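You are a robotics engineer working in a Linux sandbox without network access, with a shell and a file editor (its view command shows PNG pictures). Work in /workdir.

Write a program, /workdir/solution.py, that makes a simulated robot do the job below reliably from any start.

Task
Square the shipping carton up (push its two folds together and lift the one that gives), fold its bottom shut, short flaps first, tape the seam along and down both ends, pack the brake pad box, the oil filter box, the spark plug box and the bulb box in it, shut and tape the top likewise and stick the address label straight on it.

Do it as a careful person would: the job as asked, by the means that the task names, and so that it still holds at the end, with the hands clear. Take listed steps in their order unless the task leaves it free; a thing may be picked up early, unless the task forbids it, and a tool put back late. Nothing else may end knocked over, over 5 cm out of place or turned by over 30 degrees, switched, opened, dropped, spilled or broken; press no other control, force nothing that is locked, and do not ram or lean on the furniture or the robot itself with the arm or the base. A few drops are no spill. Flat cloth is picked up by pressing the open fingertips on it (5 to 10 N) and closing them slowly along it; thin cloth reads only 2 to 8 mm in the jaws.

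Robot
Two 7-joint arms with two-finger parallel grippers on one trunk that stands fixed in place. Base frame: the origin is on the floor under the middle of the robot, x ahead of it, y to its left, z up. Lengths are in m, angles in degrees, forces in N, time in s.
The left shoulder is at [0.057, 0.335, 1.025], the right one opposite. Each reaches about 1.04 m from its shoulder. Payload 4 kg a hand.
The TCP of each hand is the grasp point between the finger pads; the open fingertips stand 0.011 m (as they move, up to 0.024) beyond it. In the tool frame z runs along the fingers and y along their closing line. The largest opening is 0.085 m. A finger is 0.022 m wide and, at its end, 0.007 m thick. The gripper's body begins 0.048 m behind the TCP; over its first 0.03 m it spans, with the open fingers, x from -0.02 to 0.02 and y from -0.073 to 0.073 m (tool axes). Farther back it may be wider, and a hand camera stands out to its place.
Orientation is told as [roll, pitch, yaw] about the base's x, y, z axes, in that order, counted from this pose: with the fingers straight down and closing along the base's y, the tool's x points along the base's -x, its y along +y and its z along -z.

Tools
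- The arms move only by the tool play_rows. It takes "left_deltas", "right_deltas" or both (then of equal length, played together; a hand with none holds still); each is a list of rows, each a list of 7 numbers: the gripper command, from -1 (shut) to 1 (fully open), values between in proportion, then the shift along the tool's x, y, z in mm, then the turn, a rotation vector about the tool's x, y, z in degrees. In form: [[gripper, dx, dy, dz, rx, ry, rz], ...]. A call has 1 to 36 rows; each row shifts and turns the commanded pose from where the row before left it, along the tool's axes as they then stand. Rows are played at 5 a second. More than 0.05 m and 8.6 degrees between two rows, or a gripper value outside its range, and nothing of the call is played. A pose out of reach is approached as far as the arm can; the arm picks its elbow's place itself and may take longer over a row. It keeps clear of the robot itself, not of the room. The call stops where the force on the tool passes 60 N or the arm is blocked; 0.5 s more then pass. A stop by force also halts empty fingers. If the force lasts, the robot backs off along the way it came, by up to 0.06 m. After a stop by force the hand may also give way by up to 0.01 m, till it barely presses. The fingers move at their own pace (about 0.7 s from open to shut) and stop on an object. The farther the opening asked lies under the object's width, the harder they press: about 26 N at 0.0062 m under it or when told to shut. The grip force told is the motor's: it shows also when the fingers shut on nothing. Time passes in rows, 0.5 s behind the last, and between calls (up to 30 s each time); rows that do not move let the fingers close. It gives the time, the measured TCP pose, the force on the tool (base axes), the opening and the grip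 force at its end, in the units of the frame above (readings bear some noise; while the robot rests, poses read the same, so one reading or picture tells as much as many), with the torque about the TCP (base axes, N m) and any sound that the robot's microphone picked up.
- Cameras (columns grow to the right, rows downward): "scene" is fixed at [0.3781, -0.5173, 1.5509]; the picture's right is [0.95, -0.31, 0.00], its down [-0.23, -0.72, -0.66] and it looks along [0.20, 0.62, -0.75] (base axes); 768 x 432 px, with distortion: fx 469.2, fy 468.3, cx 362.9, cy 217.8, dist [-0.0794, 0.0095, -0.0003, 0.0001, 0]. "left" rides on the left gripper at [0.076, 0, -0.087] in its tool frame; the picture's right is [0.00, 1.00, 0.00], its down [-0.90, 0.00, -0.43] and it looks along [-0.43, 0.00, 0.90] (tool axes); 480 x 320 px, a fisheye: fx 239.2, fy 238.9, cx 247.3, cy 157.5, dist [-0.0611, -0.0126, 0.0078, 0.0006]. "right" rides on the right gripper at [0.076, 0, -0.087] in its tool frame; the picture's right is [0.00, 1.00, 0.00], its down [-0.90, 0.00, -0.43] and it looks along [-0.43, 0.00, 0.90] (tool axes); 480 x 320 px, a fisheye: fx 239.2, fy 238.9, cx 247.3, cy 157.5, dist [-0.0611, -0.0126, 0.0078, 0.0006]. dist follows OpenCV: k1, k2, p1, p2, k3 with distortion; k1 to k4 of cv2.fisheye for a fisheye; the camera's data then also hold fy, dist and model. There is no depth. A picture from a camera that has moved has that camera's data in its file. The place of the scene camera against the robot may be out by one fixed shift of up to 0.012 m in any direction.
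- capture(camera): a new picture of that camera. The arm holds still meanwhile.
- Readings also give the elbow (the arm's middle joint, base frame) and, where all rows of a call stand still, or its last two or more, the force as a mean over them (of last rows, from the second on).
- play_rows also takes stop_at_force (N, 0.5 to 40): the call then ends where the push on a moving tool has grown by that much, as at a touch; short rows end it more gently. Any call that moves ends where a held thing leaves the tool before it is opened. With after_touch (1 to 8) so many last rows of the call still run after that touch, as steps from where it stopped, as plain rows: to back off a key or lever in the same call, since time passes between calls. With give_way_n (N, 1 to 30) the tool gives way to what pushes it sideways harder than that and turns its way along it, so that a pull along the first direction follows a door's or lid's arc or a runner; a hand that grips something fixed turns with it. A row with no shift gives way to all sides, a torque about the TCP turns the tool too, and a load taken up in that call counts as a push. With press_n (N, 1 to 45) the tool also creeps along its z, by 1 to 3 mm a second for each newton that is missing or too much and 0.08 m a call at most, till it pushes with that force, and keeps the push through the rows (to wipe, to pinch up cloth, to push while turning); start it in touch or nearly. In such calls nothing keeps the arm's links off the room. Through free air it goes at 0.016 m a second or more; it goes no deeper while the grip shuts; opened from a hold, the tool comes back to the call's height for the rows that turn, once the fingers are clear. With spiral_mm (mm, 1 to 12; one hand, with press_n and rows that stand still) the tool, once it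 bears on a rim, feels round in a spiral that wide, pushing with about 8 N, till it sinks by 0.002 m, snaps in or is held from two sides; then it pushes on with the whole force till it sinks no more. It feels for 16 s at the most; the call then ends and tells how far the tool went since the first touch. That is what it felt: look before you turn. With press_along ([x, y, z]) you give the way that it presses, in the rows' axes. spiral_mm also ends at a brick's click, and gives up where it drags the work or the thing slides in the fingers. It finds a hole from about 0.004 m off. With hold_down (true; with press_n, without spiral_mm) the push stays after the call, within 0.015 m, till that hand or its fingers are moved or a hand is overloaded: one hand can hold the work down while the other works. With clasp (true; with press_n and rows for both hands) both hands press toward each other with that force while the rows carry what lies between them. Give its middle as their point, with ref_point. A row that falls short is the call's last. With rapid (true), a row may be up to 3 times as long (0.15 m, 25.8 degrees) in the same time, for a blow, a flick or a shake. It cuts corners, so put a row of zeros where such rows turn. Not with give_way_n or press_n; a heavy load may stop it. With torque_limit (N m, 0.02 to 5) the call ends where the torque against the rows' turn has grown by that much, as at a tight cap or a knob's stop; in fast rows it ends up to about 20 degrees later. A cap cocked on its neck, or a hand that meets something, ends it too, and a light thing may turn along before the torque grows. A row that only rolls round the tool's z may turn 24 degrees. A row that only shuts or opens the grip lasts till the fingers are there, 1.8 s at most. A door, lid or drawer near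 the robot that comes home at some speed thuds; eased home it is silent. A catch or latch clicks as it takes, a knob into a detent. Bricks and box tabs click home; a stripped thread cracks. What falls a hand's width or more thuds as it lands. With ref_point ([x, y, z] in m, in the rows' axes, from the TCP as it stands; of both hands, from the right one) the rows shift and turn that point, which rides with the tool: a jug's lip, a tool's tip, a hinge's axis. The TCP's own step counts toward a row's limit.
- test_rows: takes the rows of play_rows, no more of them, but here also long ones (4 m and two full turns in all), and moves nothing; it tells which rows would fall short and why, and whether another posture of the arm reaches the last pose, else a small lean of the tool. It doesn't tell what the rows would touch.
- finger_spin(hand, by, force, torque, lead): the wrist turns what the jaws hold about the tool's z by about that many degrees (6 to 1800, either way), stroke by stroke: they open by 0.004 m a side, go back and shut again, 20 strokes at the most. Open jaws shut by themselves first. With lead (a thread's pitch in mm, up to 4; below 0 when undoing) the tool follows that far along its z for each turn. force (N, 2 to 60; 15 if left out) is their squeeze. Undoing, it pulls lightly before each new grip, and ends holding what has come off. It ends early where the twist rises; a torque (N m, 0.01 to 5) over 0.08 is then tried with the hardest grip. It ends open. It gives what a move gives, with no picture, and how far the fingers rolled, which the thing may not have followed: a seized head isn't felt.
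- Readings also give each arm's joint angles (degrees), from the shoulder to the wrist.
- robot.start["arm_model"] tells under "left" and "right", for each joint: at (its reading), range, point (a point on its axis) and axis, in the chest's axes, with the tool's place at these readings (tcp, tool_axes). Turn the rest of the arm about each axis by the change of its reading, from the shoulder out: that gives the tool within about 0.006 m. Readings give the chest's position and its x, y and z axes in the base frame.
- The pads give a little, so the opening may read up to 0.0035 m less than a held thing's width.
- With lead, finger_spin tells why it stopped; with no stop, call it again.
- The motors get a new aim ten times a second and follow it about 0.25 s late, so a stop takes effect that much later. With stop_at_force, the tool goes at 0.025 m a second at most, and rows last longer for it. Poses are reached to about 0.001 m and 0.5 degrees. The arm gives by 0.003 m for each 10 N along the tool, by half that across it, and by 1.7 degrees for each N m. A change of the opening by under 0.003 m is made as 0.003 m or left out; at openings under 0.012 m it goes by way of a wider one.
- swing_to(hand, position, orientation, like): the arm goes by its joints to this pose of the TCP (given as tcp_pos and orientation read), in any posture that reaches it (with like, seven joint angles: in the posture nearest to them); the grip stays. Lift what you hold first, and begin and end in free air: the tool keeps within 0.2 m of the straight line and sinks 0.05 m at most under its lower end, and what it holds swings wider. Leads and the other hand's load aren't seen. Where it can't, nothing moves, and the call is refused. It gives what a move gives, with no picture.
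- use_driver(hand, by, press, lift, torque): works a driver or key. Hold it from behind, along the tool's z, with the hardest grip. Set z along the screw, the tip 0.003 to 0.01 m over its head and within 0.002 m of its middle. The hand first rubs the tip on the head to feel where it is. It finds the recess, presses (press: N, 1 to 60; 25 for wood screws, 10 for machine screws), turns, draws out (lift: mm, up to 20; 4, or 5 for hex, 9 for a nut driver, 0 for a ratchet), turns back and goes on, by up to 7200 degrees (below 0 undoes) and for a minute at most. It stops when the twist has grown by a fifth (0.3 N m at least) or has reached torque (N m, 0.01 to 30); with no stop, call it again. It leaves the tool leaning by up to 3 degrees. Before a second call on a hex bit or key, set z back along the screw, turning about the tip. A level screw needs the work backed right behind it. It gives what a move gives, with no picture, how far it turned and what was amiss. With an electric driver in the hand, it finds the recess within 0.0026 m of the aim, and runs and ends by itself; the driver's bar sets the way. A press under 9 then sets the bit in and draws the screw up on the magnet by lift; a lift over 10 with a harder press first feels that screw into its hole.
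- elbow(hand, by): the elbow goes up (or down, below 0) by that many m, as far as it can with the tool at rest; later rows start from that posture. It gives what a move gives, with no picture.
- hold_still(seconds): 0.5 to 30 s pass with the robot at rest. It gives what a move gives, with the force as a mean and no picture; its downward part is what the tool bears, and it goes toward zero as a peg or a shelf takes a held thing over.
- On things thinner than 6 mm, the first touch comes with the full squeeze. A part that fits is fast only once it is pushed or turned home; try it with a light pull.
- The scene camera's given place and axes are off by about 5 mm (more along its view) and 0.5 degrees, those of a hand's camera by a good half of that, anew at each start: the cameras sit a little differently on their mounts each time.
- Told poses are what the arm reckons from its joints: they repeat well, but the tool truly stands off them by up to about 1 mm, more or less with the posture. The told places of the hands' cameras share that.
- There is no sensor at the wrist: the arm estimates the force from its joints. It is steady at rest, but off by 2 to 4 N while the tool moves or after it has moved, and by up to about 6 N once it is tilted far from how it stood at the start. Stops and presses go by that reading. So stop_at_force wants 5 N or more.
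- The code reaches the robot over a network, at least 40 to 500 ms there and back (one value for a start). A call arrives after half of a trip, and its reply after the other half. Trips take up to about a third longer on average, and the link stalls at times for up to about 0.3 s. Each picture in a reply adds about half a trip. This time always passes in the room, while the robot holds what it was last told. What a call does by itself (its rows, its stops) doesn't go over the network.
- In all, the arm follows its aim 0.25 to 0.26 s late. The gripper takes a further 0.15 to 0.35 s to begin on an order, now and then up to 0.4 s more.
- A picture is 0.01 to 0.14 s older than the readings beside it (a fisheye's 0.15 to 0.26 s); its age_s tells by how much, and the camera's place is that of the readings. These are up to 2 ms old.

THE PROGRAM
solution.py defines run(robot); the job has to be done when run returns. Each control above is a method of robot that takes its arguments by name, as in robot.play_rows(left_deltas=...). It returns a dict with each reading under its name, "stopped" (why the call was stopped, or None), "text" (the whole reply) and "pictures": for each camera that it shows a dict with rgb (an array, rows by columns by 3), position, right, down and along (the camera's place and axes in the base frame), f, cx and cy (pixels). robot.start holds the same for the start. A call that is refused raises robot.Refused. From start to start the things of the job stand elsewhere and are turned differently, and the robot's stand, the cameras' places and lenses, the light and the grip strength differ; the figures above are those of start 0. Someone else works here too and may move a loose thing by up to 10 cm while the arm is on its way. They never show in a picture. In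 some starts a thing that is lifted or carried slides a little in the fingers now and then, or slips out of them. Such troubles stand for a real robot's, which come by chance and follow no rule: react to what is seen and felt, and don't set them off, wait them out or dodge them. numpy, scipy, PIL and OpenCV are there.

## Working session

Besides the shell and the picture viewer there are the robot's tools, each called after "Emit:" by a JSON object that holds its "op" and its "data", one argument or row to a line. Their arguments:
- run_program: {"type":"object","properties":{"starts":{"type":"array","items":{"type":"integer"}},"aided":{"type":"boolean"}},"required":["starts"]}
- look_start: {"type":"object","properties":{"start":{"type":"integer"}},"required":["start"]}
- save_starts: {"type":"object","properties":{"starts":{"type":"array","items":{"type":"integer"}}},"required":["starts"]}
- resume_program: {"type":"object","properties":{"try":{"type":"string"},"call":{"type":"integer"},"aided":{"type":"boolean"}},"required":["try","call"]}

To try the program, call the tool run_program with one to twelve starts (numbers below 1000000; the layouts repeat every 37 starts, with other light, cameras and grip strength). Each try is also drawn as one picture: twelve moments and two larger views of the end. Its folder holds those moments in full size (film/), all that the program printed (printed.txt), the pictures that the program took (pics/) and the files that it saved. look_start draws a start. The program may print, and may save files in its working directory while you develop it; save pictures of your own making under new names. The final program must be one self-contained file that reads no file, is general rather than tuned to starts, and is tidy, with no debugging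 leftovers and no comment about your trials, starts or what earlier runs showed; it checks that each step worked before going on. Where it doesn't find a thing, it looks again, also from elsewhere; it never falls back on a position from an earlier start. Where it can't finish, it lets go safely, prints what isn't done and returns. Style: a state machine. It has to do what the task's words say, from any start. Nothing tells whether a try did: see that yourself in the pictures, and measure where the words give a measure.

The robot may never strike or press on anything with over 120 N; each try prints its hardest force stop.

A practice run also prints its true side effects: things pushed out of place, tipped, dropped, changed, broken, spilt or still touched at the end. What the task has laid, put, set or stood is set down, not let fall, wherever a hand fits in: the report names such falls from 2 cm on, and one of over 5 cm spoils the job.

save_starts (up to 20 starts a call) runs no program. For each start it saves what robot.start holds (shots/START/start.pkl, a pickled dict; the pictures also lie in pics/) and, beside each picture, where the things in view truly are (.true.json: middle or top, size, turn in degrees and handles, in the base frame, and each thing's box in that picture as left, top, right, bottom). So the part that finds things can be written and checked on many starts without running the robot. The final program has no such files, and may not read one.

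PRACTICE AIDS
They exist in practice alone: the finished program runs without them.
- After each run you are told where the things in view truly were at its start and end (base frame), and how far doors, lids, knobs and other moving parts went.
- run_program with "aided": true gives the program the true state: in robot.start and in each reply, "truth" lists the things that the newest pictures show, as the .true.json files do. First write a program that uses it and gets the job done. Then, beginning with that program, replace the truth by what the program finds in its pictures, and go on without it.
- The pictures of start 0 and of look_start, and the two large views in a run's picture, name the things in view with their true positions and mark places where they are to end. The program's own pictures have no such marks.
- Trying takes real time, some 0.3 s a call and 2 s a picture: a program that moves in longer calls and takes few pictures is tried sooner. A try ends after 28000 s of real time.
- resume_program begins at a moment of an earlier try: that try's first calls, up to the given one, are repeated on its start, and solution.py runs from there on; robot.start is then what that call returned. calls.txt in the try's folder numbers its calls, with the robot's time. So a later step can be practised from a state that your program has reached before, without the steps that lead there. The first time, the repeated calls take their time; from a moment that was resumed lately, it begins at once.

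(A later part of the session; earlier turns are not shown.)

Emit:
{"op": "run_program", "data": {
  "starts": [0,1,2,3,4,5,6,7],
  "aided": true
}}

```text
start 0: the program ran to its end; ended at 26 s after 9 calls; force stops 0; side effects: pk gun is still touched; picture: runs/015_start0/film.png
truly, at the start (base frame, m): shipping carton middle [0.61, 0.024, 0.742], turned -88.0 degrees; brake pad box middle [0.487, 0.212, 0.755], turned -76.0 degrees; shipping carton inside top [0.568, 0.023, 0.818], turned -88.0 degrees; oil filter box middle [0.533, 0.332, 0.764], turned -80.0 degrees; spark plug box middle [0.593, 0.217, 0.753], turned -47.0 degrees; bulb box middle [0.612, 0.365, 0.759], turned -68.0 degrees; address label middle [0.765, 0.247, 0.815], turned -91.0 degrees; shipping carton back bottom flap middle [0.529, -0.129, 0.751], turned to 0.0 degrees (shut 90.0, open 0.0); shipping carton front bottom flap middle [0.523, 0.021, 0.742], turned to 0.0 degrees (shut 90.0, open 0.0); shipping carton left bottom flap middle [0.526, 0.056, 0.748], turned to 0.0 degrees (shut 90.0, open 0.0); label feeder middle [0.768, 0.247, 0.777], turned -91.0 degrees; shipping carton right bottom flap middle [0.534, -0.163, 0.744], turned to -0.0 degrees (shut 90.0, open 0.0); shipping carton left wall middle [0.608, 0.059, 0.748], turned to 2.0 degrees (shut 90.0, open 0.0); shipping carton back wall middle [0.615, -0.125, 0.751], turned to 178.0 degrees (shut 90.0, open 0.0); shipping carton right wall middle [0.616, -0.161, 0.744], turned to 2.0 degrees (shut 90.0, open 0.0); shipping carton left top flap middle [0.691, 0.063, 0.748], turned to 0.0 degrees (shut 90.0, open 0.0)
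truly, at the end (base frame, m): shipping carton middle [0.61, 0.024, 0.742], turned -88.0 degrees; brake pad box middle [0.487, 0.212, 0.755], turned -76.0 degrees; shipping carton inside top [0.568, 0.023, 0.818], turned -88.0 degrees; oil filter box middle [0.533, 0.332, 0.764], turned -80.0 degrees; spark plug box middle [0.593, 0.217, 0.753], turned -47.0 degrees; bulb box middle [0.612, 0.365, 0.759], turned -68.0 degrees; address label middle [0.765, 0.247, 0.815], turned -91.0 degrees; red tape gun middle [0.652, -0.146, 0.969], turned 86.0 degrees; shipping carton back wall middle [0.615, -0.125, 0.751], turned to 178.0 degrees (shut 90.0, open 0.0); shipping carton back top flap middle [0.701, -0.122, 0.751], turned to 0.0 degrees (shut 90.0, open 0.0); shipping carton back bottom flap middle [0.529, -0.129, 0.751], turned to 0.0 degrees (shut 90.0, open 0.0); shipping carton front top flap middle [0.696, 0.028, 0.742], turned to 0.0 degrees (shut 90.0, open 0.0); shipping carton left wall middle [0.608, 0.059, 0.748], turned to 2.0 degrees (shut 90.0, open 0.0); shipping carton front bottom flap middle [0.523, 0.021, 0.742], turned to 0.0 degrees (shut 90.0, open 0.0); shipping carton left top flap middle [0.691, 0.063, 0.748], turned to 0.0 degrees (shut 90.0, open 0.0); shipping carton left bottom flap middle [0.526, 0.056, 0.748], turned to 0.0 degrees (shut 90.0, open 0.0)
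truly, parts that move: shipping carton back bottom flap turns from 90 (shut) to 0 (open) degrees: 0 at the start, 0 to 0 on the way, 0 at the end; shipping carton front bottom flap turns from 90 (shut) to 0 (open) degrees: 0 at the start, 0 to 0 on the way, 0 at the end; shipping carton left bottom flap turns from 90 (shut) to 0 (open) degrees: 0 at the start, 0 to 0 on the way, 0 at the end; shipping carton right bottom flap turns from 90 (shut) to 0 (open) degrees: -0 at the start, -0 to -0 on the way, -0 at the end; shipping carton left wall turns from 90 (shut) to 0 (open) degrees: 2 at the start, 2 to 2 on the way, 2 at the end; shipping carton back wall turns from 90 (shut) to 0 (open) degrees: 178 at the start, 178 to 178 on the way, 178 at the end; shipping carton right wall turns from 90 (shut) to 0 (open) degrees: 2 at the start, 2 to 2 on the way, 2 at the end; shipping carton left top flap turns from 90 (shut) to 0 (open) degrees: 0 at the start, 0 to 0 on the way, 0 at the end
grip droop -0.1 [-234.   33.    0.] 0.0221 25.6
lift droop 3.2 [-233.   34.    3.] 0.0221 26.0
hold droop 6.9 [-232.   33.    7.] 0.0221 25.5
lift droop 6.2 [-231.   34.    6.] 0.0221 26.3
roll droop 6.6 [-231.   34.    6.] 0.0221 25.7
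up droop 6.7 [-232.   34.    6.] 0.0221 25.6

start 1: the program ran to its end; ended at 29 s after 9 calls; force stops 0; side effects: pk gun is still touched; picture: runs/015_start1/film.png
truly, at the start (base frame, m): brake pad box middle [0.501, 0.22, 0.755], turned -23.0 degrees; shipping carton inside top [0.53, 0.007, 0.818], turned -89.0 degrees; oil filter box middle [0.523, 0.359, 0.764], turned -110.0 degrees; spark plug box middle [0.612, 0.189, 0.753], turned -41.0 degrees; bulb box middle [0.606, 0.295, 0.759], turned -96.0 degrees; address label middle [0.743, 0.247, 0.815], turned -84.0 degrees; shipping carton back wall middle [0.576, -0.142, 0.751], turned to 178.0 degrees (shut 90.0, open 0.0); shipping carton back bottom flap middle [0.49, -0.144, 0.751], turned to 0.0 degrees (shut 90.0, open 0.0); shipping carton front bottom flap middle [0.486, 0.006, 0.742], turned to 0.0 degrees (shut 90.0, open 0.0); shipping carton left wall middle [0.571, 0.043, 0.748], turned to 2.0 degrees (shut 90.0, open 0.0); shipping carton left bottom flap middle [0.489, 0.041, 0.748], turned to 0.0 degrees (shut 90.0, open 0.0); shipping carton back top flap middle [0.662, -0.14, 0.751], turned to 0.0 degrees (shut 90.0, open 0.0); shipping carton front top flap middle [0.659, 0.01, 0.742], turned to 0.0 degrees (shut 90.0, open 0.0); shipping carton left top flap middle [0.654, 0.045, 0.748], turned to 0.0 degrees (shut 90.0, open 0.0); label feeder middle [0.746, 0.248, 0.777], turned -84.0 degrees
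truly, at the end (base frame, m): brake pad box middle [0.501, 0.22, 0.755], turned -23.0 degrees; shipping carton inside top [0.53, 0.007, 0.818], turned -89.0 degrees; oil filter box middle [0.523, 0.359, 0.764], turned -110.0 degrees; spark plug box middle [0.612, 0.189, 0.753], turned -41.0 degrees; bulb box middle [0.606, 0.295, 0.759], turned -96.0 degrees; address label middle [0.743, 0.247, 0.815], turned -84.0 degrees; red tape gun middle [0.652, -0.149, 0.971], turned 83.0 degrees; shipping carton back top flap middle [0.662, -0.14, 0.751], turned to 0.0 degrees (shut 90.0, open 0.0); shipping carton back wall middle [0.576, -0.142, 0.751], turned to 178.0 degrees (shut 90.0, open 0.0); shipping carton back bottom flap middle [0.49, -0.144, 0.751], turned to 0.0 degrees (shut 90.0, open 0.0); shipping carton front top flap middle [0.659, 0.01, 0.742], turned to 0.0 degrees (shut 90.0, open 0.0); shipping carton left top flap middle [0.654, 0.045, 0.748], turned to 0.0 degrees (shut 90.0, open 0.0); shipping carton left wall middle [0.571, 0.043, 0.748], turned to 2.0 degrees (shut 90.0, open 0.0); shipping carton front bottom flap middle [0.486, 0.006, 0.742], turned to 0.0 degrees (shut 90.0, open 0.0); shipping carton left bottom flap middle [0.489, 0.041, 0.748], turned to 0.0 degrees (shut 90.0, open 0.0); green work shorts middle [0.951, -0.116, 0.77], its own corners (two of the hem, then the upper outer ends) [[0.902, -0.107, 0.741], [0.906, -0.218, 0.741], [1.024, -0.239, 0.744], [1.048, -0.098, 0.743]], the middle of its top edge [0.974, -0.196, 0.741], 19% lying open
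truly, parts that move: shipping carton back wall turns from 90 (shut) to 0 (open) degrees: 178 at the start, 178 to 178 on the way, 178 at the end; shipping carton back bottom flap turns from 90 (shut) to 0 (open) degrees: 0 at the start, 0 to 0 on the way, 0 at the end; shipping carton front bottom flap turns from 90 (shut) to 0 (open) degrees: 0 at the start, 0 to 0 on the way, 0 at the end; shipping carton left wall turns from 90 (shut) to 0 (open) degrees: 2 at the start, 2 to 2 on the way, 2 at the end; shipping carton left bottom flap turns from 90 (shut) to 0 (open) degrees: 0 at the start, 0 to 0 on the way, 0 at the end; shipping carton back top flap turns from 90 (shut) to 0 (open) degrees: 0 at the start, 0 to 0 on the way, 0 at the end; shipping carton front top flap turns from 90 (shut) to 0 (open) degrees: 0 at the start, 0 to 0 on the way, 0 at the end; shipping carton left top flap turns from 90 (shut) to 0 (open) degrees: 0 at the start, 0 to 0 on the way, 0 at the end
grip droop 0.0 [-233.   34.   -0.] 0.0219 24.1
lift droop 1.7 [-233.   33.    1.] 0.0219 24.6
hold droop 1.7 [-233.   34.    1.] 0.0219 25.4
lift droop 1.7 [-233.   34.    1.] 0.0219 25.1
roll droop 1.8 [-233.   34.    2.] 0.0219 25.5
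up droop 1.8 [-233.   34.    1.] 0.0219 24.6

start 2: the program ran to its end; ended at 27 s after 9 calls; force stops 0; side effects: pk gun is still touched; picture: runs/015_start2/film.png
truly, at the start (base frame, m): brake pad box middle [0.496, 0.225, 0.755], turned -107.0 degrees; shipping carton inside top [0.566, 0.011, 0.818], turned -91.0 degrees; oil filter box middle [0.508, 0.333, 0.764], turned -103.0 degrees; spark plug box middle [0.605, 0.235, 0.753], turned -106.0 degrees; bulb box middle [0.597, 0.342, 0.759], turned -81.0 degrees; address label middle [0.758, 0.217, 0.815], turned -120.0 degrees; shipping carton back bottom flap middle [0.519, -0.138, 0.751], turned to 0.0 degrees (shut 90.0, open 0.0); shipping carton front bottom flap middle [0.522, 0.012, 0.742], turned to 0.0 degrees (shut 90.0, open 0.0); shipping carton left bottom flap middle [0.526, 0.047, 0.748], turned to 0.0 degrees (shut 90.0, open 0.0); shipping carton back wall middle [0.605, -0.14, 0.751], turned to 178.0 degrees (shut 90.0, open 0.0); shipping carton left wall middle [0.609, 0.045, 0.748], turned to 2.0 degrees (shut 90.0, open 0.0); shipping carton back top flap middle [0.692, -0.141, 0.751], turned to 0.0 degrees (shut 90.0, open 0.0); shipping carton front top flap middle [0.694, 0.009, 0.742], turned to 0.0 degrees (shut 90.0, open 0.0); shipping carton left top flap middle [0.691, 0.044, 0.748], turned to 0.0 degrees (shut 90.0, open 0.0)
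truly, at the end (base frame, m): brake pad box middle [0.496, 0.225, 0.755], turned -107.0 degrees; shipping carton inside top [0.566, 0.011, 0.818], turned -91.0 degrees; oil filter box middle [0.508, 0.333, 0.764], turned -103.0 degrees; spark plug box middle [0.605, 0.235, 0.753], turned -106.0 degrees; bulb box middle [0.597, 0.342, 0.759], turned -81.0 degrees; address label middle [0.758, 0.217, 0.815], turned -120.0 degrees; red tape gun middle [0.651, -0.124, 0.974], turned 89.0 degrees; shipping carton back wall middle [0.605, -0.14, 0.751], turned to 178.0 degrees (shut 90.0, open 0.0); shipping carton back top flap middle [0.692, -0.141, 0.751], turned to 0.0 degrees (shut 90.0, open 0.0); shipping carton back bottom flap middle [0.519, -0.138, 0.751], turned to 0.0 degrees (shut 90.0, open 0.0); shipping carton front top flap middle [0.694, 0.009, 0.742], turned to 0.0 degrees (shut 90.0, open 0.0); shipping carton left wall middle [0.609, 0.045, 0.748], turned to 2.0 degrees (shut 90.0, open 0.0); shipping carton left top flap middle [0.691, 0.044, 0.748], turned to 0.0 degrees (shut 90.0, open 0.0); shipping carton front bottom flap middle [0.522, 0.012, 0.742], turned to 0.0 degrees (shut 90.0, open 0.0); shipping carton left bottom flap middle [0.526, 0.047, 0.748], turned to 0.0 degrees (shut 90.0, open 0.0); green work shorts middle [0.951, -0.116, 0.77], its own corners (two of the hem, then the upper outer ends) [[0.902, -0.107, 0.741], [0.906, -0.218, 0.741], [1.024, -0.239, 0.744], [1.048, -0.098, 0.743]], the middle of its top edge [0.974, -0.196, 0.741], 19% lying open
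truly, parts that move: shipping carton back bottom flap turns from 90 (shut) to 0 (open) degrees: 0 at the start, 0 to 0 on the way, 0 at the end; shipping carton front bottom flap turns from 90 (shut) to 0 (open) degrees: 0 at the start, 0 to 0 on the way, 0 at the end; shipping carton left bottom flap turns from 90 (shut) to 0 (open) degrees: 0 at the start, 0 to 0 on the way, 0 at the end; shipping carton back wall turns from 90 (shut) to 0 (open) degrees: 178 at the start, 178 to 178 on the way, 178 at the end; shipping carton left wall turns from 90 (shut) to 0 (open) degrees: 2 at the start, 2 to 2 on the way, 2 at the end; shipping carton back top flap turns from 90 (shut) to 0 (open) degrees: 0 at the start, 0 to 0 on the way, 0 at the end; shipping carton front top flap turns from 90 (shut) to 0 (open) degrees: 0 at the start, 0 to 0 on the way, 0 at the end; shipping carton left top flap turns from 90 (shut) to 0 (open) degrees: 0 at the start, 0 to 0 on the way, 0 at the end
grip droop 0.0 [-234.   33.    0.] 0.0218 41.8
lift droop 0.3 [-236.   34.  -22.] 0.0218 23.2
hold droop -0.2 [-236.   34.  -22.] 0.0218 41.6
lift droop -0.4 [-236.   33.  -23.] 0.0218 42.0
roll droop 4.6 [-236.   34.  -19.] 0.0218 41.2
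up droop 4.8 [-237.   34.  -19.] 0.0218 41.5

start 3: the program ran to its end; ended at 26 s after 9 calls; force stops 0; side effects: pk gun is still touched; picture: runs/015_start3/film.png
truly, at the start (base frame, m): brake pad box middle [0.515, 0.213, 0.755], turned 115.0 degrees; shipping carton inside top [0.57, 0.016, 0.818], turned -89.0 degrees; oil filter box middle [0.515, 0.36, 0.764], turned -137.0 degrees; spark plug box middle [0.626, 0.199, 0.753], turned 84.0 degrees; bulb box middle [0.602, 0.309, 0.759], turned -85.0 degrees; address label middle [0.764, 0.286, 0.815], turned -90.0 degrees; shipping carton back bottom flap middle [0.529, -0.134, 0.751], turned to 0.0 degrees (shut 90.0, open 0.0); shipping carton front bottom flap middle [0.526, 0.015, 0.742], turned to 0.0 degrees (shut 90.0, open 0.0); shipping carton left bottom flap middle [0.529, 0.051, 0.748], turned to 0.0 degrees (shut 90.0, open 0.0); shipping carton right bottom flap middle [0.534, -0.17, 0.744], turned to -0.0 degrees (shut 90.0, open 0.0); shipping carton back wall middle [0.616, -0.133, 0.751], turned to 178.0 degrees (shut 90.0, open 0.0); shipping carton left wall middle [0.612, 0.052, 0.748], turned to 2.0 degrees (shut 90.0, open 0.0)
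truly, at the end (base frame, m): brake pad box middle [0.515, 0.213, 0.755], turned 115.0 degrees; shipping carton inside top [0.57, 0.016, 0.818], turned -89.0 degrees; oil filter box middle [0.515, 0.36, 0.764], turned -137.0 degrees; spark plug box middle [0.626, 0.199, 0.753], turned 84.0 degrees; bulb box middle [0.602, 0.309, 0.759], turned -85.0 degrees; address label middle [0.764, 0.286, 0.815], turned -90.0 degrees; red tape gun middle [0.651, -0.128, 0.966], turned 90.0 degrees; shipping carton back wall middle [0.616, -0.133, 0.751], turned to 178.0 degrees (shut 90.0, open 0.0); shipping carton back top flap middle [0.702, -0.131, 0.751], turned to 0.0 degrees (shut 90.0, open 0.0); shipping carton back bottom flap middle [0.529, -0.134, 0.751], turned to 0.0 degrees (shut 90.0, open 0.0); shipping carton right bottom flap middle [0.534, -0.17, 0.744], turned to -0.0 degrees (shut 90.0, open 0.0); shipping carton left wall middle [0.612, 0.052, 0.748], turned to 2.0 degrees (shut 90.0, open 0.0); shipping carton front bottom flap middle [0.526, 0.015, 0.742], turned to 0.0 degrees (shut 90.0, open 0.0); shipping carton left top flap middle [0.694, 0.054, 0.748], turned to 0.0 degrees (shut 90.0, open 0.0); shipping carton left bottom flap middle [0.529, 0.051, 0.748], turned to 0.0 degrees (shut 90.0, open 0.0); green work shorts middle [0.951, -0.116, 0.77], its own corners (two of the hem, then the upper outer ends) [[0.902, -0.107, 0.741], [0.906, -0.218, 0.741], [1.024, -0.239, 0.744], [1.048, -0.098, 0.743]], the middle of its top edge [0.974, -0.196, 0.741], 19% lying open
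truly, parts that move: shipping carton back bottom flap turns from 90 (shut) to 0 (open) degrees: 0 at the start, 0 to 0 on the way, 0 at the end; shipping carton front bottom flap turns from 90 (shut) to 0 (open) degrees: 0 at the start, 0 to 0 on the way, 0 at the end; shipping carton left bottom flap turns from 90 (shut) to 0 (open) degrees: 0 at the start, 0 to 0 on the way, 0 at the end; shipping carton right bottom flap turns from 90 (shut) to 0 (open) degrees: -0 at the start, -0 to -0 on the way, -0 at the end; shipping carton back wall turns from 90 (shut) to 0 (open) degrees: 178 at the start, 178 to 178 on the way, 178 at the end; shipping carton left wall turns from 90 (shut) to 0 (open) degrees: 2 at the start, 2 to 2 on the way, 2 at the end; shipping carton back top flap turns from 90 (shut) to 0 (open) degrees: 0 at the start, 0 to 0 on the way, 0 at the end; shipping carton right wall turns from 90 (shut) to 0 (open) degrees: 2 at the start, 2 to 2 on the way, 2 at the end
grip droop -0.1 [-234.   33.   -0.] 0.0219 22.0
lift droop 6.6 [-231.   33.    6.] 0.0219 22.0
hold droop 6.3 [-232.   33.    6.] 0.0219 22.0
lift droop 34.4 [-214.   34.   30.] 0.0219 21.2
roll droop 35.2 [-212.   34.   30.] 0.0219 22.3
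up droop 35.4 [-212.   34.   30.] 0.0219 21.6

start 4: the program ran to its end; ended at 28 s after 9 calls; force stops 0; side effects: pk gun is still touched; picture: runs/015_start4/film.png
truly, at the start (base frame, m): brake pad box middle [0.567, 0.215, 0.755], turned -112.0 degrees; shipping carton inside top [0.622, 0.01, 0.818], turned -90.0 degrees; oil filter box middle [0.578, 0.342, 0.764], turned -110.0 degrees; spark plug box middle [0.677, 0.233, 0.753], turned 41.0 degrees; bulb box middle [0.663, 0.345, 0.759], turned -76.0 degrees; address label middle [0.829, 0.204, 0.815], turned -68.0 degrees; shipping carton back bottom flap middle [0.578, -0.14, 0.751], turned to 0.0 degrees (shut 90.0, open 0.0); shipping carton front bottom flap middle [0.578, 0.01, 0.742], turned to 0.0 degrees (shut 90.0, open 0.0); shipping carton left bottom flap middle [0.582, 0.045, 0.748], turned to 0.0 degrees (shut 90.0, open 0.0); shipping carton back wall middle [0.664, -0.14, 0.751], turned to 178.0 degrees (shut 90.0, open 0.0); shipping carton left wall middle [0.665, 0.045, 0.748], turned to 2.0 degrees (shut 90.0, open 0.0); shipping carton back top flap middle [0.751, -0.14, 0.751], turned to 0.0 degrees (shut 90.0, open 0.0)
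truly, at the end (base frame, m): brake pad box middle [0.567, 0.215, 0.755], turned -112.0 degrees; shipping carton inside top [0.622, 0.01, 0.818], turned -90.0 degrees; oil filter box middle [0.578, 0.342, 0.764], turned -110.0 degrees; spark plug box middle [0.677, 0.233, 0.753], turned 41.0 degrees; bulb box middle [0.663, 0.345, 0.759], turned -76.0 degrees; address label middle [0.829, 0.204, 0.815], turned -68.0 degrees; red tape gun middle [0.657, -0.174, 0.924], turned -66.0 degrees; shipping carton back wall middle [0.664, -0.14, 0.751], turned to 178.0 degrees (shut 90.0, open 0.0); shipping carton back bottom flap middle [0.578, -0.14, 0.751], turned to 0.0 degrees (shut 90.0, open 0.0); shipping carton back top flap middle [0.751, -0.14, 0.751], turned to 0.0 degrees (shut 90.0, open 0.0); shipping carton front bottom flap middle [0.578, 0.01, 0.742], turned to 0.0 degrees (shut 90.0, open 0.0); shipping carton left wall middle [0.665, 0.045, 0.748], turned to 2.0 degrees (shut 90.0, open 0.0); shipping carton front top flap middle [0.751, 0.01, 0.742], turned to 0.0 degrees (shut 90.0, open 0.0); shipping carton left bottom flap middle [0.582, 0.045, 0.748], turned to 0.0 degrees (shut 90.0, open 0.0); shipping carton left top flap middle [0.747, 0.045, 0.748], turned to 0.0 degrees (shut 90.0, open 0.0); green work shorts middle [1.001, -0.116, 0.77], its own corners (two of the hem, then the upper outer ends) [[0.952, -0.107, 0.741], [0.956, -0.218, 0.741], [1.074, -0.239, 0.744], [1.098, -0.098, 0.743]], the middle of its top edge [1.024, -0.196, 0.741], 19% lying open
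truly, parts that move: shipping carton back bottom flap turns from 90 (shut) to 0 (open) degrees: 0 at the start, 0 to 0 on the way, 0 at the end; shipping carton front bottom flap turns from 90 (shut) to 0 (open) degrees: 0 at the start, 0 to 0 on the way, 0 at the end; shipping carton left bottom flap turns from 90 (shut) to 0 (open) degrees: 0 at the start, 0 to 0 on the way, 0 at the end; shipping carton back wall turns from 90 (shut) to 0 (open) degrees: 178 at the start, 178 to 178 on the way, 178 at the end; shipping carton left wall turns from 90 (shut) to 0 (open) degrees: 2 at the start, 2 to 2 on the way, 2 at the end; shipping carton back top flap turns from 90 (shut) to 0 (open) degrees: 0 at the start, 0 to 0 on the way, 0 at the end; shipping carton right bottom flap turns from 90 (shut) to 0 (open) degrees: -0 at the start, -0 to -0 on the way, -0 at the end; shipping carton right wall turns from 90 (shut) to 0 (open) degrees: 2 at the start, 2 to 2 on the way, 2 at the end
grip droop -0.0 [-234.   34.    0.] 0.0221 37.9
lift droop 1.8 [-233.   33.    2.] 0.0221 37.7
hold droop 2.5 [-233.   33.    2.] 0.0221 38.2
lift droop 2.5 [-233.   34.    2.] 0.0221 37.0
roll droop 2.9 [-233.   34.    3.] 0.0221 38.0
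up droop 2.7 [-234.   34.    3.] 0.0221 37.5

start 5: the program ran to its end; ended at 26 s after 9 calls; force stops 0; side effects: pk gun is still touched; picture: runs/015_start5/film.png
truly, at the start (base frame, m): shipping carton middle [0.615, 0.01, 0.742], turned -90.0 degrees; brake pad box middle [0.491, 0.229, 0.755], turned 143.0 degrees; shipping carton inside top [0.572, 0.01, 0.818], turned -90.0 degrees; oil filter box middle [0.52, 0.335, 0.764], turned -102.0 degrees; spark plug box middle [0.605, 0.215, 0.753], turned -90.0 degrees; bulb box middle [0.61, 0.335, 0.759], turned -81.0 degrees; address label middle [0.762, 0.255, 0.815], turned -90.0 degrees; shipping carton back bottom flap middle [0.528, -0.14, 0.751], turned to 0.0 degrees (shut 90.0, open 0.0); shipping carton right bottom flap middle [0.532, -0.175, 0.744], turned to -0.0 degrees (shut 90.0, open 0.0); shipping carton front bottom flap middle [0.528, 0.01, 0.742], turned to 0.0 degrees (shut 90.0, open 0.0); shipping carton left bottom flap middle [0.532, 0.045, 0.748], turned to 0.0 degrees (shut 90.0, open 0.0); shipping carton back wall middle [0.614, -0.14, 0.751], turned to 178.0 degrees (shut 90.0, open 0.0); shipping carton right wall middle [0.614, -0.175, 0.744], turned to 2.0 degrees (shut 90.0, open 0.0); shipping carton left wall middle [0.615, 0.045, 0.748], turned to 2.0 degrees (shut 90.0, open 0.0); label feeder middle [0.765, 0.255, 0.777], turned -90.0 degrees; shipping carton back top flap middle [0.701, -0.14, 0.751], turned to 0.0 degrees (shut 90.0, open 0.0)
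truly, at the end (base frame, m): shipping carton middle [0.615, 0.01, 0.742], turned -90.0 degrees; brake pad box middle [0.491, 0.229, 0.755], turned 143.0 degrees; shipping carton inside top [0.572, 0.01, 0.818], turned -90.0 degrees; oil filter box middle [0.52, 0.335, 0.764], turned -102.0 degrees; spark plug box middle [0.605, 0.215, 0.753], turned -90.0 degrees; bulb box middle [0.61, 0.335, 0.759], turned -81.0 degrees; address label middle [0.762, 0.255, 0.815], turned -90.0 degrees; red tape gun middle [0.652, -0.15, 0.971], turned 34.0 degrees; shipping carton back wall middle [0.614, -0.14, 0.751], turned to 178.0 degrees (shut 90.0, open 0.0); shipping carton right wall middle [0.614, -0.175, 0.744], turned to 2.0 degrees (shut 90.0, open 0.0); shipping carton back top flap middle [0.701, -0.14, 0.751], turned to 0.0 degrees (shut 90.0, open 0.0); shipping carton back bottom flap middle [0.528, -0.14, 0.751], turned to 0.0 degrees (shut 90.0, open 0.0); shipping carton right bottom flap middle [0.532, -0.175, 0.744], turned to -0.0 degrees (shut 90.0, open 0.0); shipping carton front top flap middle [0.701, 0.01, 0.742], turned to 0.0 degrees (shut 90.0, open 0.0); shipping carton left wall middle [0.615, 0.045, 0.748], turned to 2.0 degrees (shut 90.0, open 0.0); shipping carton front bottom flap middle [0.528, 0.01, 0.742], turned to 0.0 degrees (shut 90.0, open 0.0)
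truly, parts that move: shipping carton back bottom flap turns from 90 (shut) to 0 (open) degrees: 0 at the start, 0 to 0 on the way, 0 at the end; shipping carton right bottom flap turns from 90 (shut) to 0 (open) degrees: -0 at the start, -0 to -0 on the way, -0 at the end; shipping carton front bottom flap turns from 90 (shut) to 0 (open) degrees: 0 at the start, 0 to 0 on the way, 0 at the end; shipping carton left bottom flap turns from 90 (shut) to 0 (open) degrees: 0 at the start, 0 to 0 on the way, 0 at the end; shipping carton back wall turns from 90 (shut) to 0 (open) degrees: 178 at the start, 178 to 178 on the way, 178 at the end; shipping carton right wall turns from 90 (shut) to 0 (open) degrees: 2 at the start, 2 to 2 on the way, 2 at the end; shipping carton left wall turns from 90 (shut) to 0 (open) degrees: 2 at the start, 2 to 2 on the way, 2 at the end; shipping carton back top flap turns from 90 (shut) to 0 (open) degrees: 0 at the start, 0 to 0 on the way, 0 at the end
grip droop -0.0 [-234.   33.    0.] 0.022 40.5
lift droop -0.1 [-234.   34.   -0.] 0.022 41.1
hold droop -0.0 [-234.   33.    0.] 0.022 40.8
lift droop -0.0 [-234.   34.    0.] 0.022 40.9
roll droop -0.4 [-234.   33.   -0.] 0.022 40.8
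up droop -0.0 [-234.   33.    0.] 0.022 40.5

start 6: the program ran to its end; ended at 28 s after 9 calls; force stops 0; side effects: pk gun is still touched; picture: runs/015_start6/film.png
truly, at the start (base frame, m): brake pad box middle [0.495, 0.269, 0.755], turned 7.0 degrees; shipping carton inside top [0.555, 0.062, 0.818], turned -90.0 degrees; oil filter box middle [0.523, 0.388, 0.764], turned -113.0 degrees; spark plug box middle [0.609, 0.231, 0.753], turned 174.0 degrees; bulb box middle [0.607, 0.373, 0.759], turned -66.0 degrees; address label middle [0.779, 0.276, 0.815], turned -90.0 degrees; shipping carton back bottom flap middle [0.511, -0.088, 0.751], turned to 0.0 degrees (shut 90.0, open 0.0); shipping carton right bottom flap middle [0.515, -0.124, 0.744], turned to -0.0 degrees (shut 90.0, open 0.0); shipping carton back wall middle [0.597, -0.088, 0.751], turned to 178.0 degrees (shut 90.0, open 0.0); shipping carton front bottom flap middle [0.511, 0.061, 0.742], turned to 0.0 degrees (shut 90.0, open 0.0); shipping carton right wall middle [0.598, -0.124, 0.744], turned to 2.0 degrees (shut 90.0, open 0.0); shipping carton left bottom flap middle [0.515, 0.097, 0.748], turned to 0.0 degrees (shut 90.0, open 0.0); shipping carton left wall middle [0.597, 0.097, 0.748], turned to 2.0 degrees (shut 90.0, open 0.0); shipping carton back top flap middle [0.684, -0.088, 0.751], turned to 0.0 degrees (shut 90.0, open 0.0); shipping carton right top flap middle [0.68, -0.123, 0.744], turned to -0.0 degrees (shut 90.0, open 0.0); shipping carton front top flap middle [0.684, 0.062, 0.742], turned to 0.0 degrees (shut 90.0, open 0.0)
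truly, at the end (base frame, m): brake pad box middle [0.495, 0.269, 0.755], turned 7.0 degrees; shipping carton inside top [0.555, 0.062, 0.818], turned -90.0 degrees; oil filter box middle [0.523, 0.388, 0.764], turned -113.0 degrees; spark plug box middle [0.609, 0.231, 0.753], turned 174.0 degrees; bulb box middle [0.607, 0.373, 0.759], turned -66.0 degrees; address label middle [0.779, 0.276, 0.815], turned -90.0 degrees; red tape gun middle [0.651, -0.127, 0.966], turned 90.0 degrees; shipping carton back wall middle [0.597, -0.088, 0.751], turned to 178.0 degrees (shut 90.0, open 0.0); shipping carton right wall middle [0.598, -0.124, 0.744], turned to 2.0 degrees (shut 90.0, open 0.0); shipping carton back top flap middle [0.684, -0.088, 0.751], turned to 0.0 degrees (shut 90.0, open 0.0); shipping carton right bottom flap middle [0.515, -0.124, 0.744], turned to -0.0 degrees (shut 90.0, open 0.0); shipping carton back bottom flap middle [0.511, -0.088, 0.751], turned to 0.0 degrees (shut 90.0, open 0.0); shipping carton front top flap middle [0.684, 0.062, 0.742], turned to 0.0 degrees (shut 90.0, open 0.0); shipping carton left wall middle [0.597, 0.097, 0.748], turned to 2.0 degrees (shut 90.0, open 0.0); shipping carton front bottom flap middle [0.511, 0.061, 0.742], turned to 0.0 degrees (shut 90.0, open 0.0); shipping carton left top flap middle [0.68, 0.097, 0.748], turned to 0.0 degrees (shut 90.0, open 0.0)
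truly, parts that move: shipping carton back bottom flap turns from 90 (shut) to 0 (open) degrees: 0 at the start, 0 to 0 on the way, 0 at the end; shipping carton right bottom flap turns from 90 (shut) to 0 (open) degrees: -0 at the start, -0 to -0 on the way, -0 at the end; shipping carton back wall turns from 90 (shut) to 0 (open) degrees: 178 at the start, 178 to 178 on the way, 178 at the end; shipping carton front bottom flap turns from 90 (shut) to 0 (open) degrees: 0 at the start, 0 to 0 on the way, 0 at the end; shipping carton right wall turns from 90 (shut) to 0 (open) degrees: 2 at the start, 2 to 2 on the way, 2 at the end; shipping carton left bottom flap turns from 90 (shut) to 0 (open) degrees: 0 at the start, 0 to 0 on the way, 0 at the end; shipping carton left wall turns from 90 (shut) to 0 (open) degrees: 2 at the start, 2 to 2 on the way, 2 at the end; shipping carton back top flap turns from 90 (shut) to 0 (open) degrees: 0 at the start, 0 to 0 on the way, 0 at the end
grip droop -0.2 [-234.   34.   -0.] 0.022 28.2
lift droop 3.6 [-233.   34.    3.] 0.022 28.8
hold droop 6.5 [-231.   34.    6.] 0.022 28.6
lift droop 34.4 [-214.   35.   30.] 0.022 29.0
roll droop 35.0 [-213.   34.   30.] 0.022 29.2
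up droop 35.1 [-213.   34.   31.] 0.022 28.3

start 7: the program ran to its end; ended at 28 s after 9 calls; force stops 0; side effects: pk gun is still touched; picture: runs/015_start7/film.png
truly, at the start (base frame, m): brake pad box middle [0.552, 0.185, 0.755], turned 86.0 degrees; shipping carton inside top [0.622, 0.01, 0.818], turned -90.0 degrees; oil filter box middle [0.562, 0.354, 0.764], turned -84.0 degrees; spark plug box middle [0.639, 0.207, 0.753], turned -81.0 degrees; bulb box middle [0.649, 0.337, 0.759], turned -99.0 degrees; address label middle [0.826, 0.213, 0.815], turned -68.0 degrees; shipping carton front bottom flap middle [0.578, 0.01, 0.742], turned to 0.0 degrees (shut 90.0, open 0.0); shipping carton back bottom flap middle [0.578, -0.14, 0.751], turned to 0.0 degrees (shut 90.0, open 0.0); shipping carton left bottom flap middle [0.582, 0.045, 0.748], turned to 0.0 degrees (shut 90.0, open 0.0); shipping carton right bottom flap middle [0.582, -0.175, 0.744], turned to -0.0 degrees (shut 90.0, open 0.0); shipping carton left wall middle [0.665, 0.045, 0.748], turned to 2.0 degrees (shut 90.0, open 0.0); shipping carton back wall middle [0.665, -0.14, 0.751], turned to 178.0 degrees (shut 90.0, open 0.0); shipping carton right wall middle [0.665, -0.175, 0.744], turned to 2.0 degrees (shut 90.0, open 0.0)
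truly, at the end (base frame, m): brake pad box middle [0.552, 0.185, 0.755], turned 86.0 degrees; shipping carton inside top [0.622, 0.01, 0.818], turned -90.0 degrees; oil filter box middle [0.562, 0.354, 0.764], turned -84.0 degrees; spark plug box middle [0.639, 0.207, 0.753], turned -81.0 degrees; bulb box middle [0.649, 0.337, 0.759], turned -99.0 degrees; address label middle [0.826, 0.213, 0.815], turned -68.0 degrees; red tape gun middle [0.652, -0.15, 0.968], turned 89.0 degrees; shipping carton back wall middle [0.665, -0.14, 0.751], turned to 178.0 degrees (shut 90.0, open 0.0); shipping carton back bottom flap middle [0.578, -0.14, 0.751], turned to 0.0 degrees (shut 90.0, open 0.0); shipping carton right wall middle [0.665, -0.175, 0.744], turned to 2.0 degrees (shut 90.0, open 0.0); shipping carton back top flap middle [0.751, -0.14, 0.751], turned to 0.0 degrees (shut 90.0, open 0.0); shipping carton front bottom flap middle [0.578, 0.01, 0.742], turned to 0.0 degrees (shut 90.0, open 0.0); shipping carton left wall middle [0.665, 0.045, 0.748], turned to 2.0 degrees (shut 90.0, open 0.0); shipping carton left bottom flap middle [0.582, 0.045, 0.748], turned to 0.0 degrees (shut 90.0, open 0.0); shipping carton left top flap middle [0.747, 0.045, 0.748], turned to 0.0 degrees (shut 90.0, open 0.0); green work shorts middle [1.001, -0.115, 0.77], its own corners (two of the hem, then the upper outer ends) [[0.952, -0.106, 0.741], [0.956, -0.218, 0.741], [1.074, -0.239, 0.744], [1.098, -0.098, 0.743]], the middle of its top edge [1.024, -0.196, 0.741], 19% lying open
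truly, parts that move: shipping carton front bottom flap turns from 90 (shut) to 0 (open) degrees: 0 at the start, 0 to 0 on the way, 0 at the end; shipping carton back bottom flap turns from 90 (shut) to 0 (open) degrees: 0 at the start, 0 to 0 on the way, 0 at the end; shipping carton left bottom flap turns from 90 (shut) to 0 (open) degrees: 0 at the start, 0 to 0 on the way, 0 at the end; shipping carton right bottom flap turns from 90 (shut) to 0 (open) degrees: -0 at the start, -0 to -0 on the way, -0 at the end; shipping carton left wall turns from 90 (shut) to 0 (open) degrees: 2 at the start, 2 to 2 on the way, 2 at the end; shipping carton back wall turns from 90 (shut) to 0 (open) degrees: 178 at the start, 178 to 178 on the way, 178 at the end; shipping carton right wall turns from 90 (shut) to 0 (open) degrees: 2 at the start, 2 to 2 on the way, 2 at the end; shipping carton right top flap turns from 90 (shut) to 0 (open) degrees: -0 at the start, -0 to -0 on the way, -0 at the end
grip droop 0.1 [-234.   32.    0.] 0.0221 29.2
lift droop 2.0 [-233.   33.    2.] 0.0221 30.1
hold droop 4.1 [-232.   33.    4.] 0.0221 29.7
lift droop 4.1 [-233.   33.    4.] 0.0221 30.2
roll droop 4.4 [-232.   33.    6.] 0.0221 29.8
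up droop 4.3 [-231.   34.    6.] 0.0221 29.2
```

```bash
cd /workdir; ls; ls src exp; cat src/base.py; cat src/dbg.py; cat mk.sh
```

```text
dev.py
exp
mk.sh
mont.py
pics
runs
shots
solution.py
src
start0
t.py
v
exp:
e1.py
e2.py
e3.py
e4.py

src:
base.py
cam.py
dbg.py
kin.py
import numpy as np
import cv2
from scipy.spatial.transform import Rotation as Rot

X, Y, Z = np.eye(3)
HANDS = ('left', 'right')
TABLE = 0.740
DOWN = np.diag([-1.0, 1.0, -1.0])
def vec(*a): return np.array(a, float)
def rpy(r, p, y):
    return Rot.from_euler('xyz', [r, p, y], degrees=True).as_matrix() @ DOWN
def to_rpy(R):
    return Rot.from_matrix(R @ DOWN.T).as_euler('xyz', degrees=True)
def unit(v):
    v = np.asarray(v, float); return v / np.linalg.norm(v)
def sind(a): return np.sin(np.radians(a))
def cosd(a): return np.cos(np.radians(a))
def skew(a):
    return np.array([[0, -a[2], a[1]], [a[2], 0, -a[0]], [-a[1], a[0], 0]])
def turn(axis, deg):
    K = skew(unit(axis))
    return np.eye(3) + sind(deg) * K + (1 - cosd(deg)) * K @ K
def axes(z, x):
    z = unit(z); x = np.asarray(x, float); x = unit(x - z * (x @ z))
    return np.column_stack([x, np.cross(z, x), z])
class Pose:
    def __init__(s, p, R=np.eye(3), w=None):
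        s.p, s.R, s.w = np.array(p, float), np.array(R, float), w
    def __matmul__(s, o):
        if isinstance(o, Pose): return Pose(s.p + s.R @ o.p, s.R @ o.R, o.w if o.w is not None else s.w)
        return s.p + np.asarray(o, float) @ s.R.T
    def inv(s): return Pose(-s.R.T @ s.p, s.R.T)
    def __add__(s, d): return Pose(s.p + d, s.R, s.w)
    def back(s, d): return s + -d * s.R[:, 2]
    def jaws(s, w): return Pose(s.p, s.R, w)
    def about(s, point, axis, deg):
        T = turn(axis, deg); return Pose(point + T @ (s.p - point), T @ s.R, s.w)
    def __repr__(s): return '<%s %s>' % (np.round(s.p, 4).tolist(), np.round(Rot.from_matrix(s.R).as_euler('xyz', degrees=True), 1).tolist())
def tip_reach(w):
    return 0.024 - 0.057 * (1 - np.sqrt(1 - ((w / 2 - 0.006) / 0.057) ** 2))
def tip_at(point, R, w, x=0.0, y=0.0):
    """Pose that puts the fingertip point (x, y in the tool frame, at the tips' end) at `point`."""
    return Pose(np.asarray(point, float) - R @ vec(x, y, tip_reach(w)), R, w)
CAM_P = np.array([0.076, 0, -0.087])
CAM_R = np.column_stack([[0, 1, 0], unit([-0.903, 0, -0.43]), unit([-0.43, 0, 0.903])])
def cam_pose(eye, target, down):
    a = unit(np.array(target, float) - eye); d = np.array(down, float); d = unit(d - a * (d @ a))
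    R = np.column_stack([np.cross(d, a), d, a]) @ CAM_R.T
    return Pose(np.array(eye) - R @ CAM_P, R)
class Bot:
    def __init__(s, robot):
        s.r = robot; s.last = robot.start
        s.cmd = {h: s.pose(h) for h in HANDS}
        for h in HANDS:
            if s.last[h + '_grasp_force'] > 5: s.cmd[h].w = 0.0
    def pose(s, h):
        return Pose(s.last[h + '_tcp_pos'], rpy(*s.last[h + '_orientation']), min(0.085, s.last[h + '_gripper_width']))
    def force(s, h): return np.array(s.last[h + '_force'])
    def joints(s, h): return np.array(s.last[h + '_joint angles'])
    def sync(s, h): s.cmd[h] = s.pose(h).jaws(s.cmd[h].w)
    def move(s, left=None, right=None, speed=0.2, spin=40, wait=0, **kw):
        ways = {h: ([w] if isinstance(w, Pose) else list(w)) for h, w in zip(HANDS, (left, right)) if w is not None}
        n = max(len(w) for w in ways.values())
        path = {h: [s.cmd[h]] for h in ways}
        for i in range(n):
            legs = {h: (path[h][-1], w[min(i, len(w) - 1)]) for h, w in ways.items()}
            rv = {h: Rot.from_matrix(a.R.T @ b.R).as_rotvec() for h, (a, b) in legs.items()}
            m = max(1, *(int(np.ceil(max(np.linalg.norm(b.p - a.p) * 5 / speed, np.degrees(np.linalg.norm(rv[h])) * 5 / spin) - 1e-6)) for h, (a, b) in legs.items()))
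            for h, (a, b) in legs.items():
                path[h] += [Pose(a.p + (b.p - a.p) * k / m, a.R @ Rot.from_rotvec(rv[h] * k / m).as_matrix(), a.w if b.w is None else b.w) for k in range(1, m + 1)]
        for p in path.values(): p += [p[-1]] * wait
        total = len(next(iter(path.values()))) - 1
        for i in range(0, total, 36):
            rows = {h + '_deltas': [[float(v) for v in (np.clip(b.w / 0.0425 - 1, -1, 1), *(a.R.T @ (b.p - a.p) * 1000), *Rot.from_matrix(a.R.T @ b.R).as_rotvec(degrees=True))]
                                    for a, b in zip(p[i:i + 36], p[i + 1:i + 37])] for h, p in path.items()}
            s.last = s.r.play_rows(**rows, **kw)
            for h, p in path.items(): s.cmd[h] = p[min(i + 36, total)]
            head = s.last['text'].split('clock:')[0].strip()
            if head: print('  !', head)
            if s.last['stopped'] or 'press_n' in kw or 'give_way_n' in kw:
                for h in path: s.sync(h)
                if s.last['stopped']: return False
        return True
    def swing(s, h, pose, like):
        s.last = s.r.swing_to(hand=h, position=pose.p.tolist(), orientation=to_rpy(pose.R).tolist(), like=[float(q) for q in like])
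        s.cmd[h] = pose.jaws(s.cmd[h].w)
np.set_printoptions(precision=4, suppress=True, linewidth=200)
def truth(r): return {t['name'].replace('shipping carton ', ''): t for t in r.get('truth', [])}
def stat(b, tag, hands=HANDS):
    T = truth(b.last)
    s = '%s t=%.1f ' % (tag, b.last['clock'])
    for h in hands:
        s += '| %s e=%s F=%s ' % (h[0], np.round((b.pose(h).p - b.cmd[h].p) * 1000, 1).tolist(), b.last[h + '_force'])
    s += '| ' + ' '.join('%s=%g' % (''.join(w[0] for w in n.replace('back', 'K').split()), t['now']) for n, t in sorted(T.items()) if 'now' in t)
    if 'shipping carton' in T: t = T['shipping carton']; s += ' C=%s %g %g' % (t['centre'], t['yaw'], t['tilt'])
    print(s)
def snap(b, cam):
    r = b.r.capture(camera=cam)
    if 'truth' in r: b.last['truth'] = r['truth']
    return View(r['pictures'][cam])
cat src/base.py src/kin.py src/cam.py src/dbg.py "$@" > solution.py; python3 -c "import ast;ast.parse(open('solution.py').read())"
```

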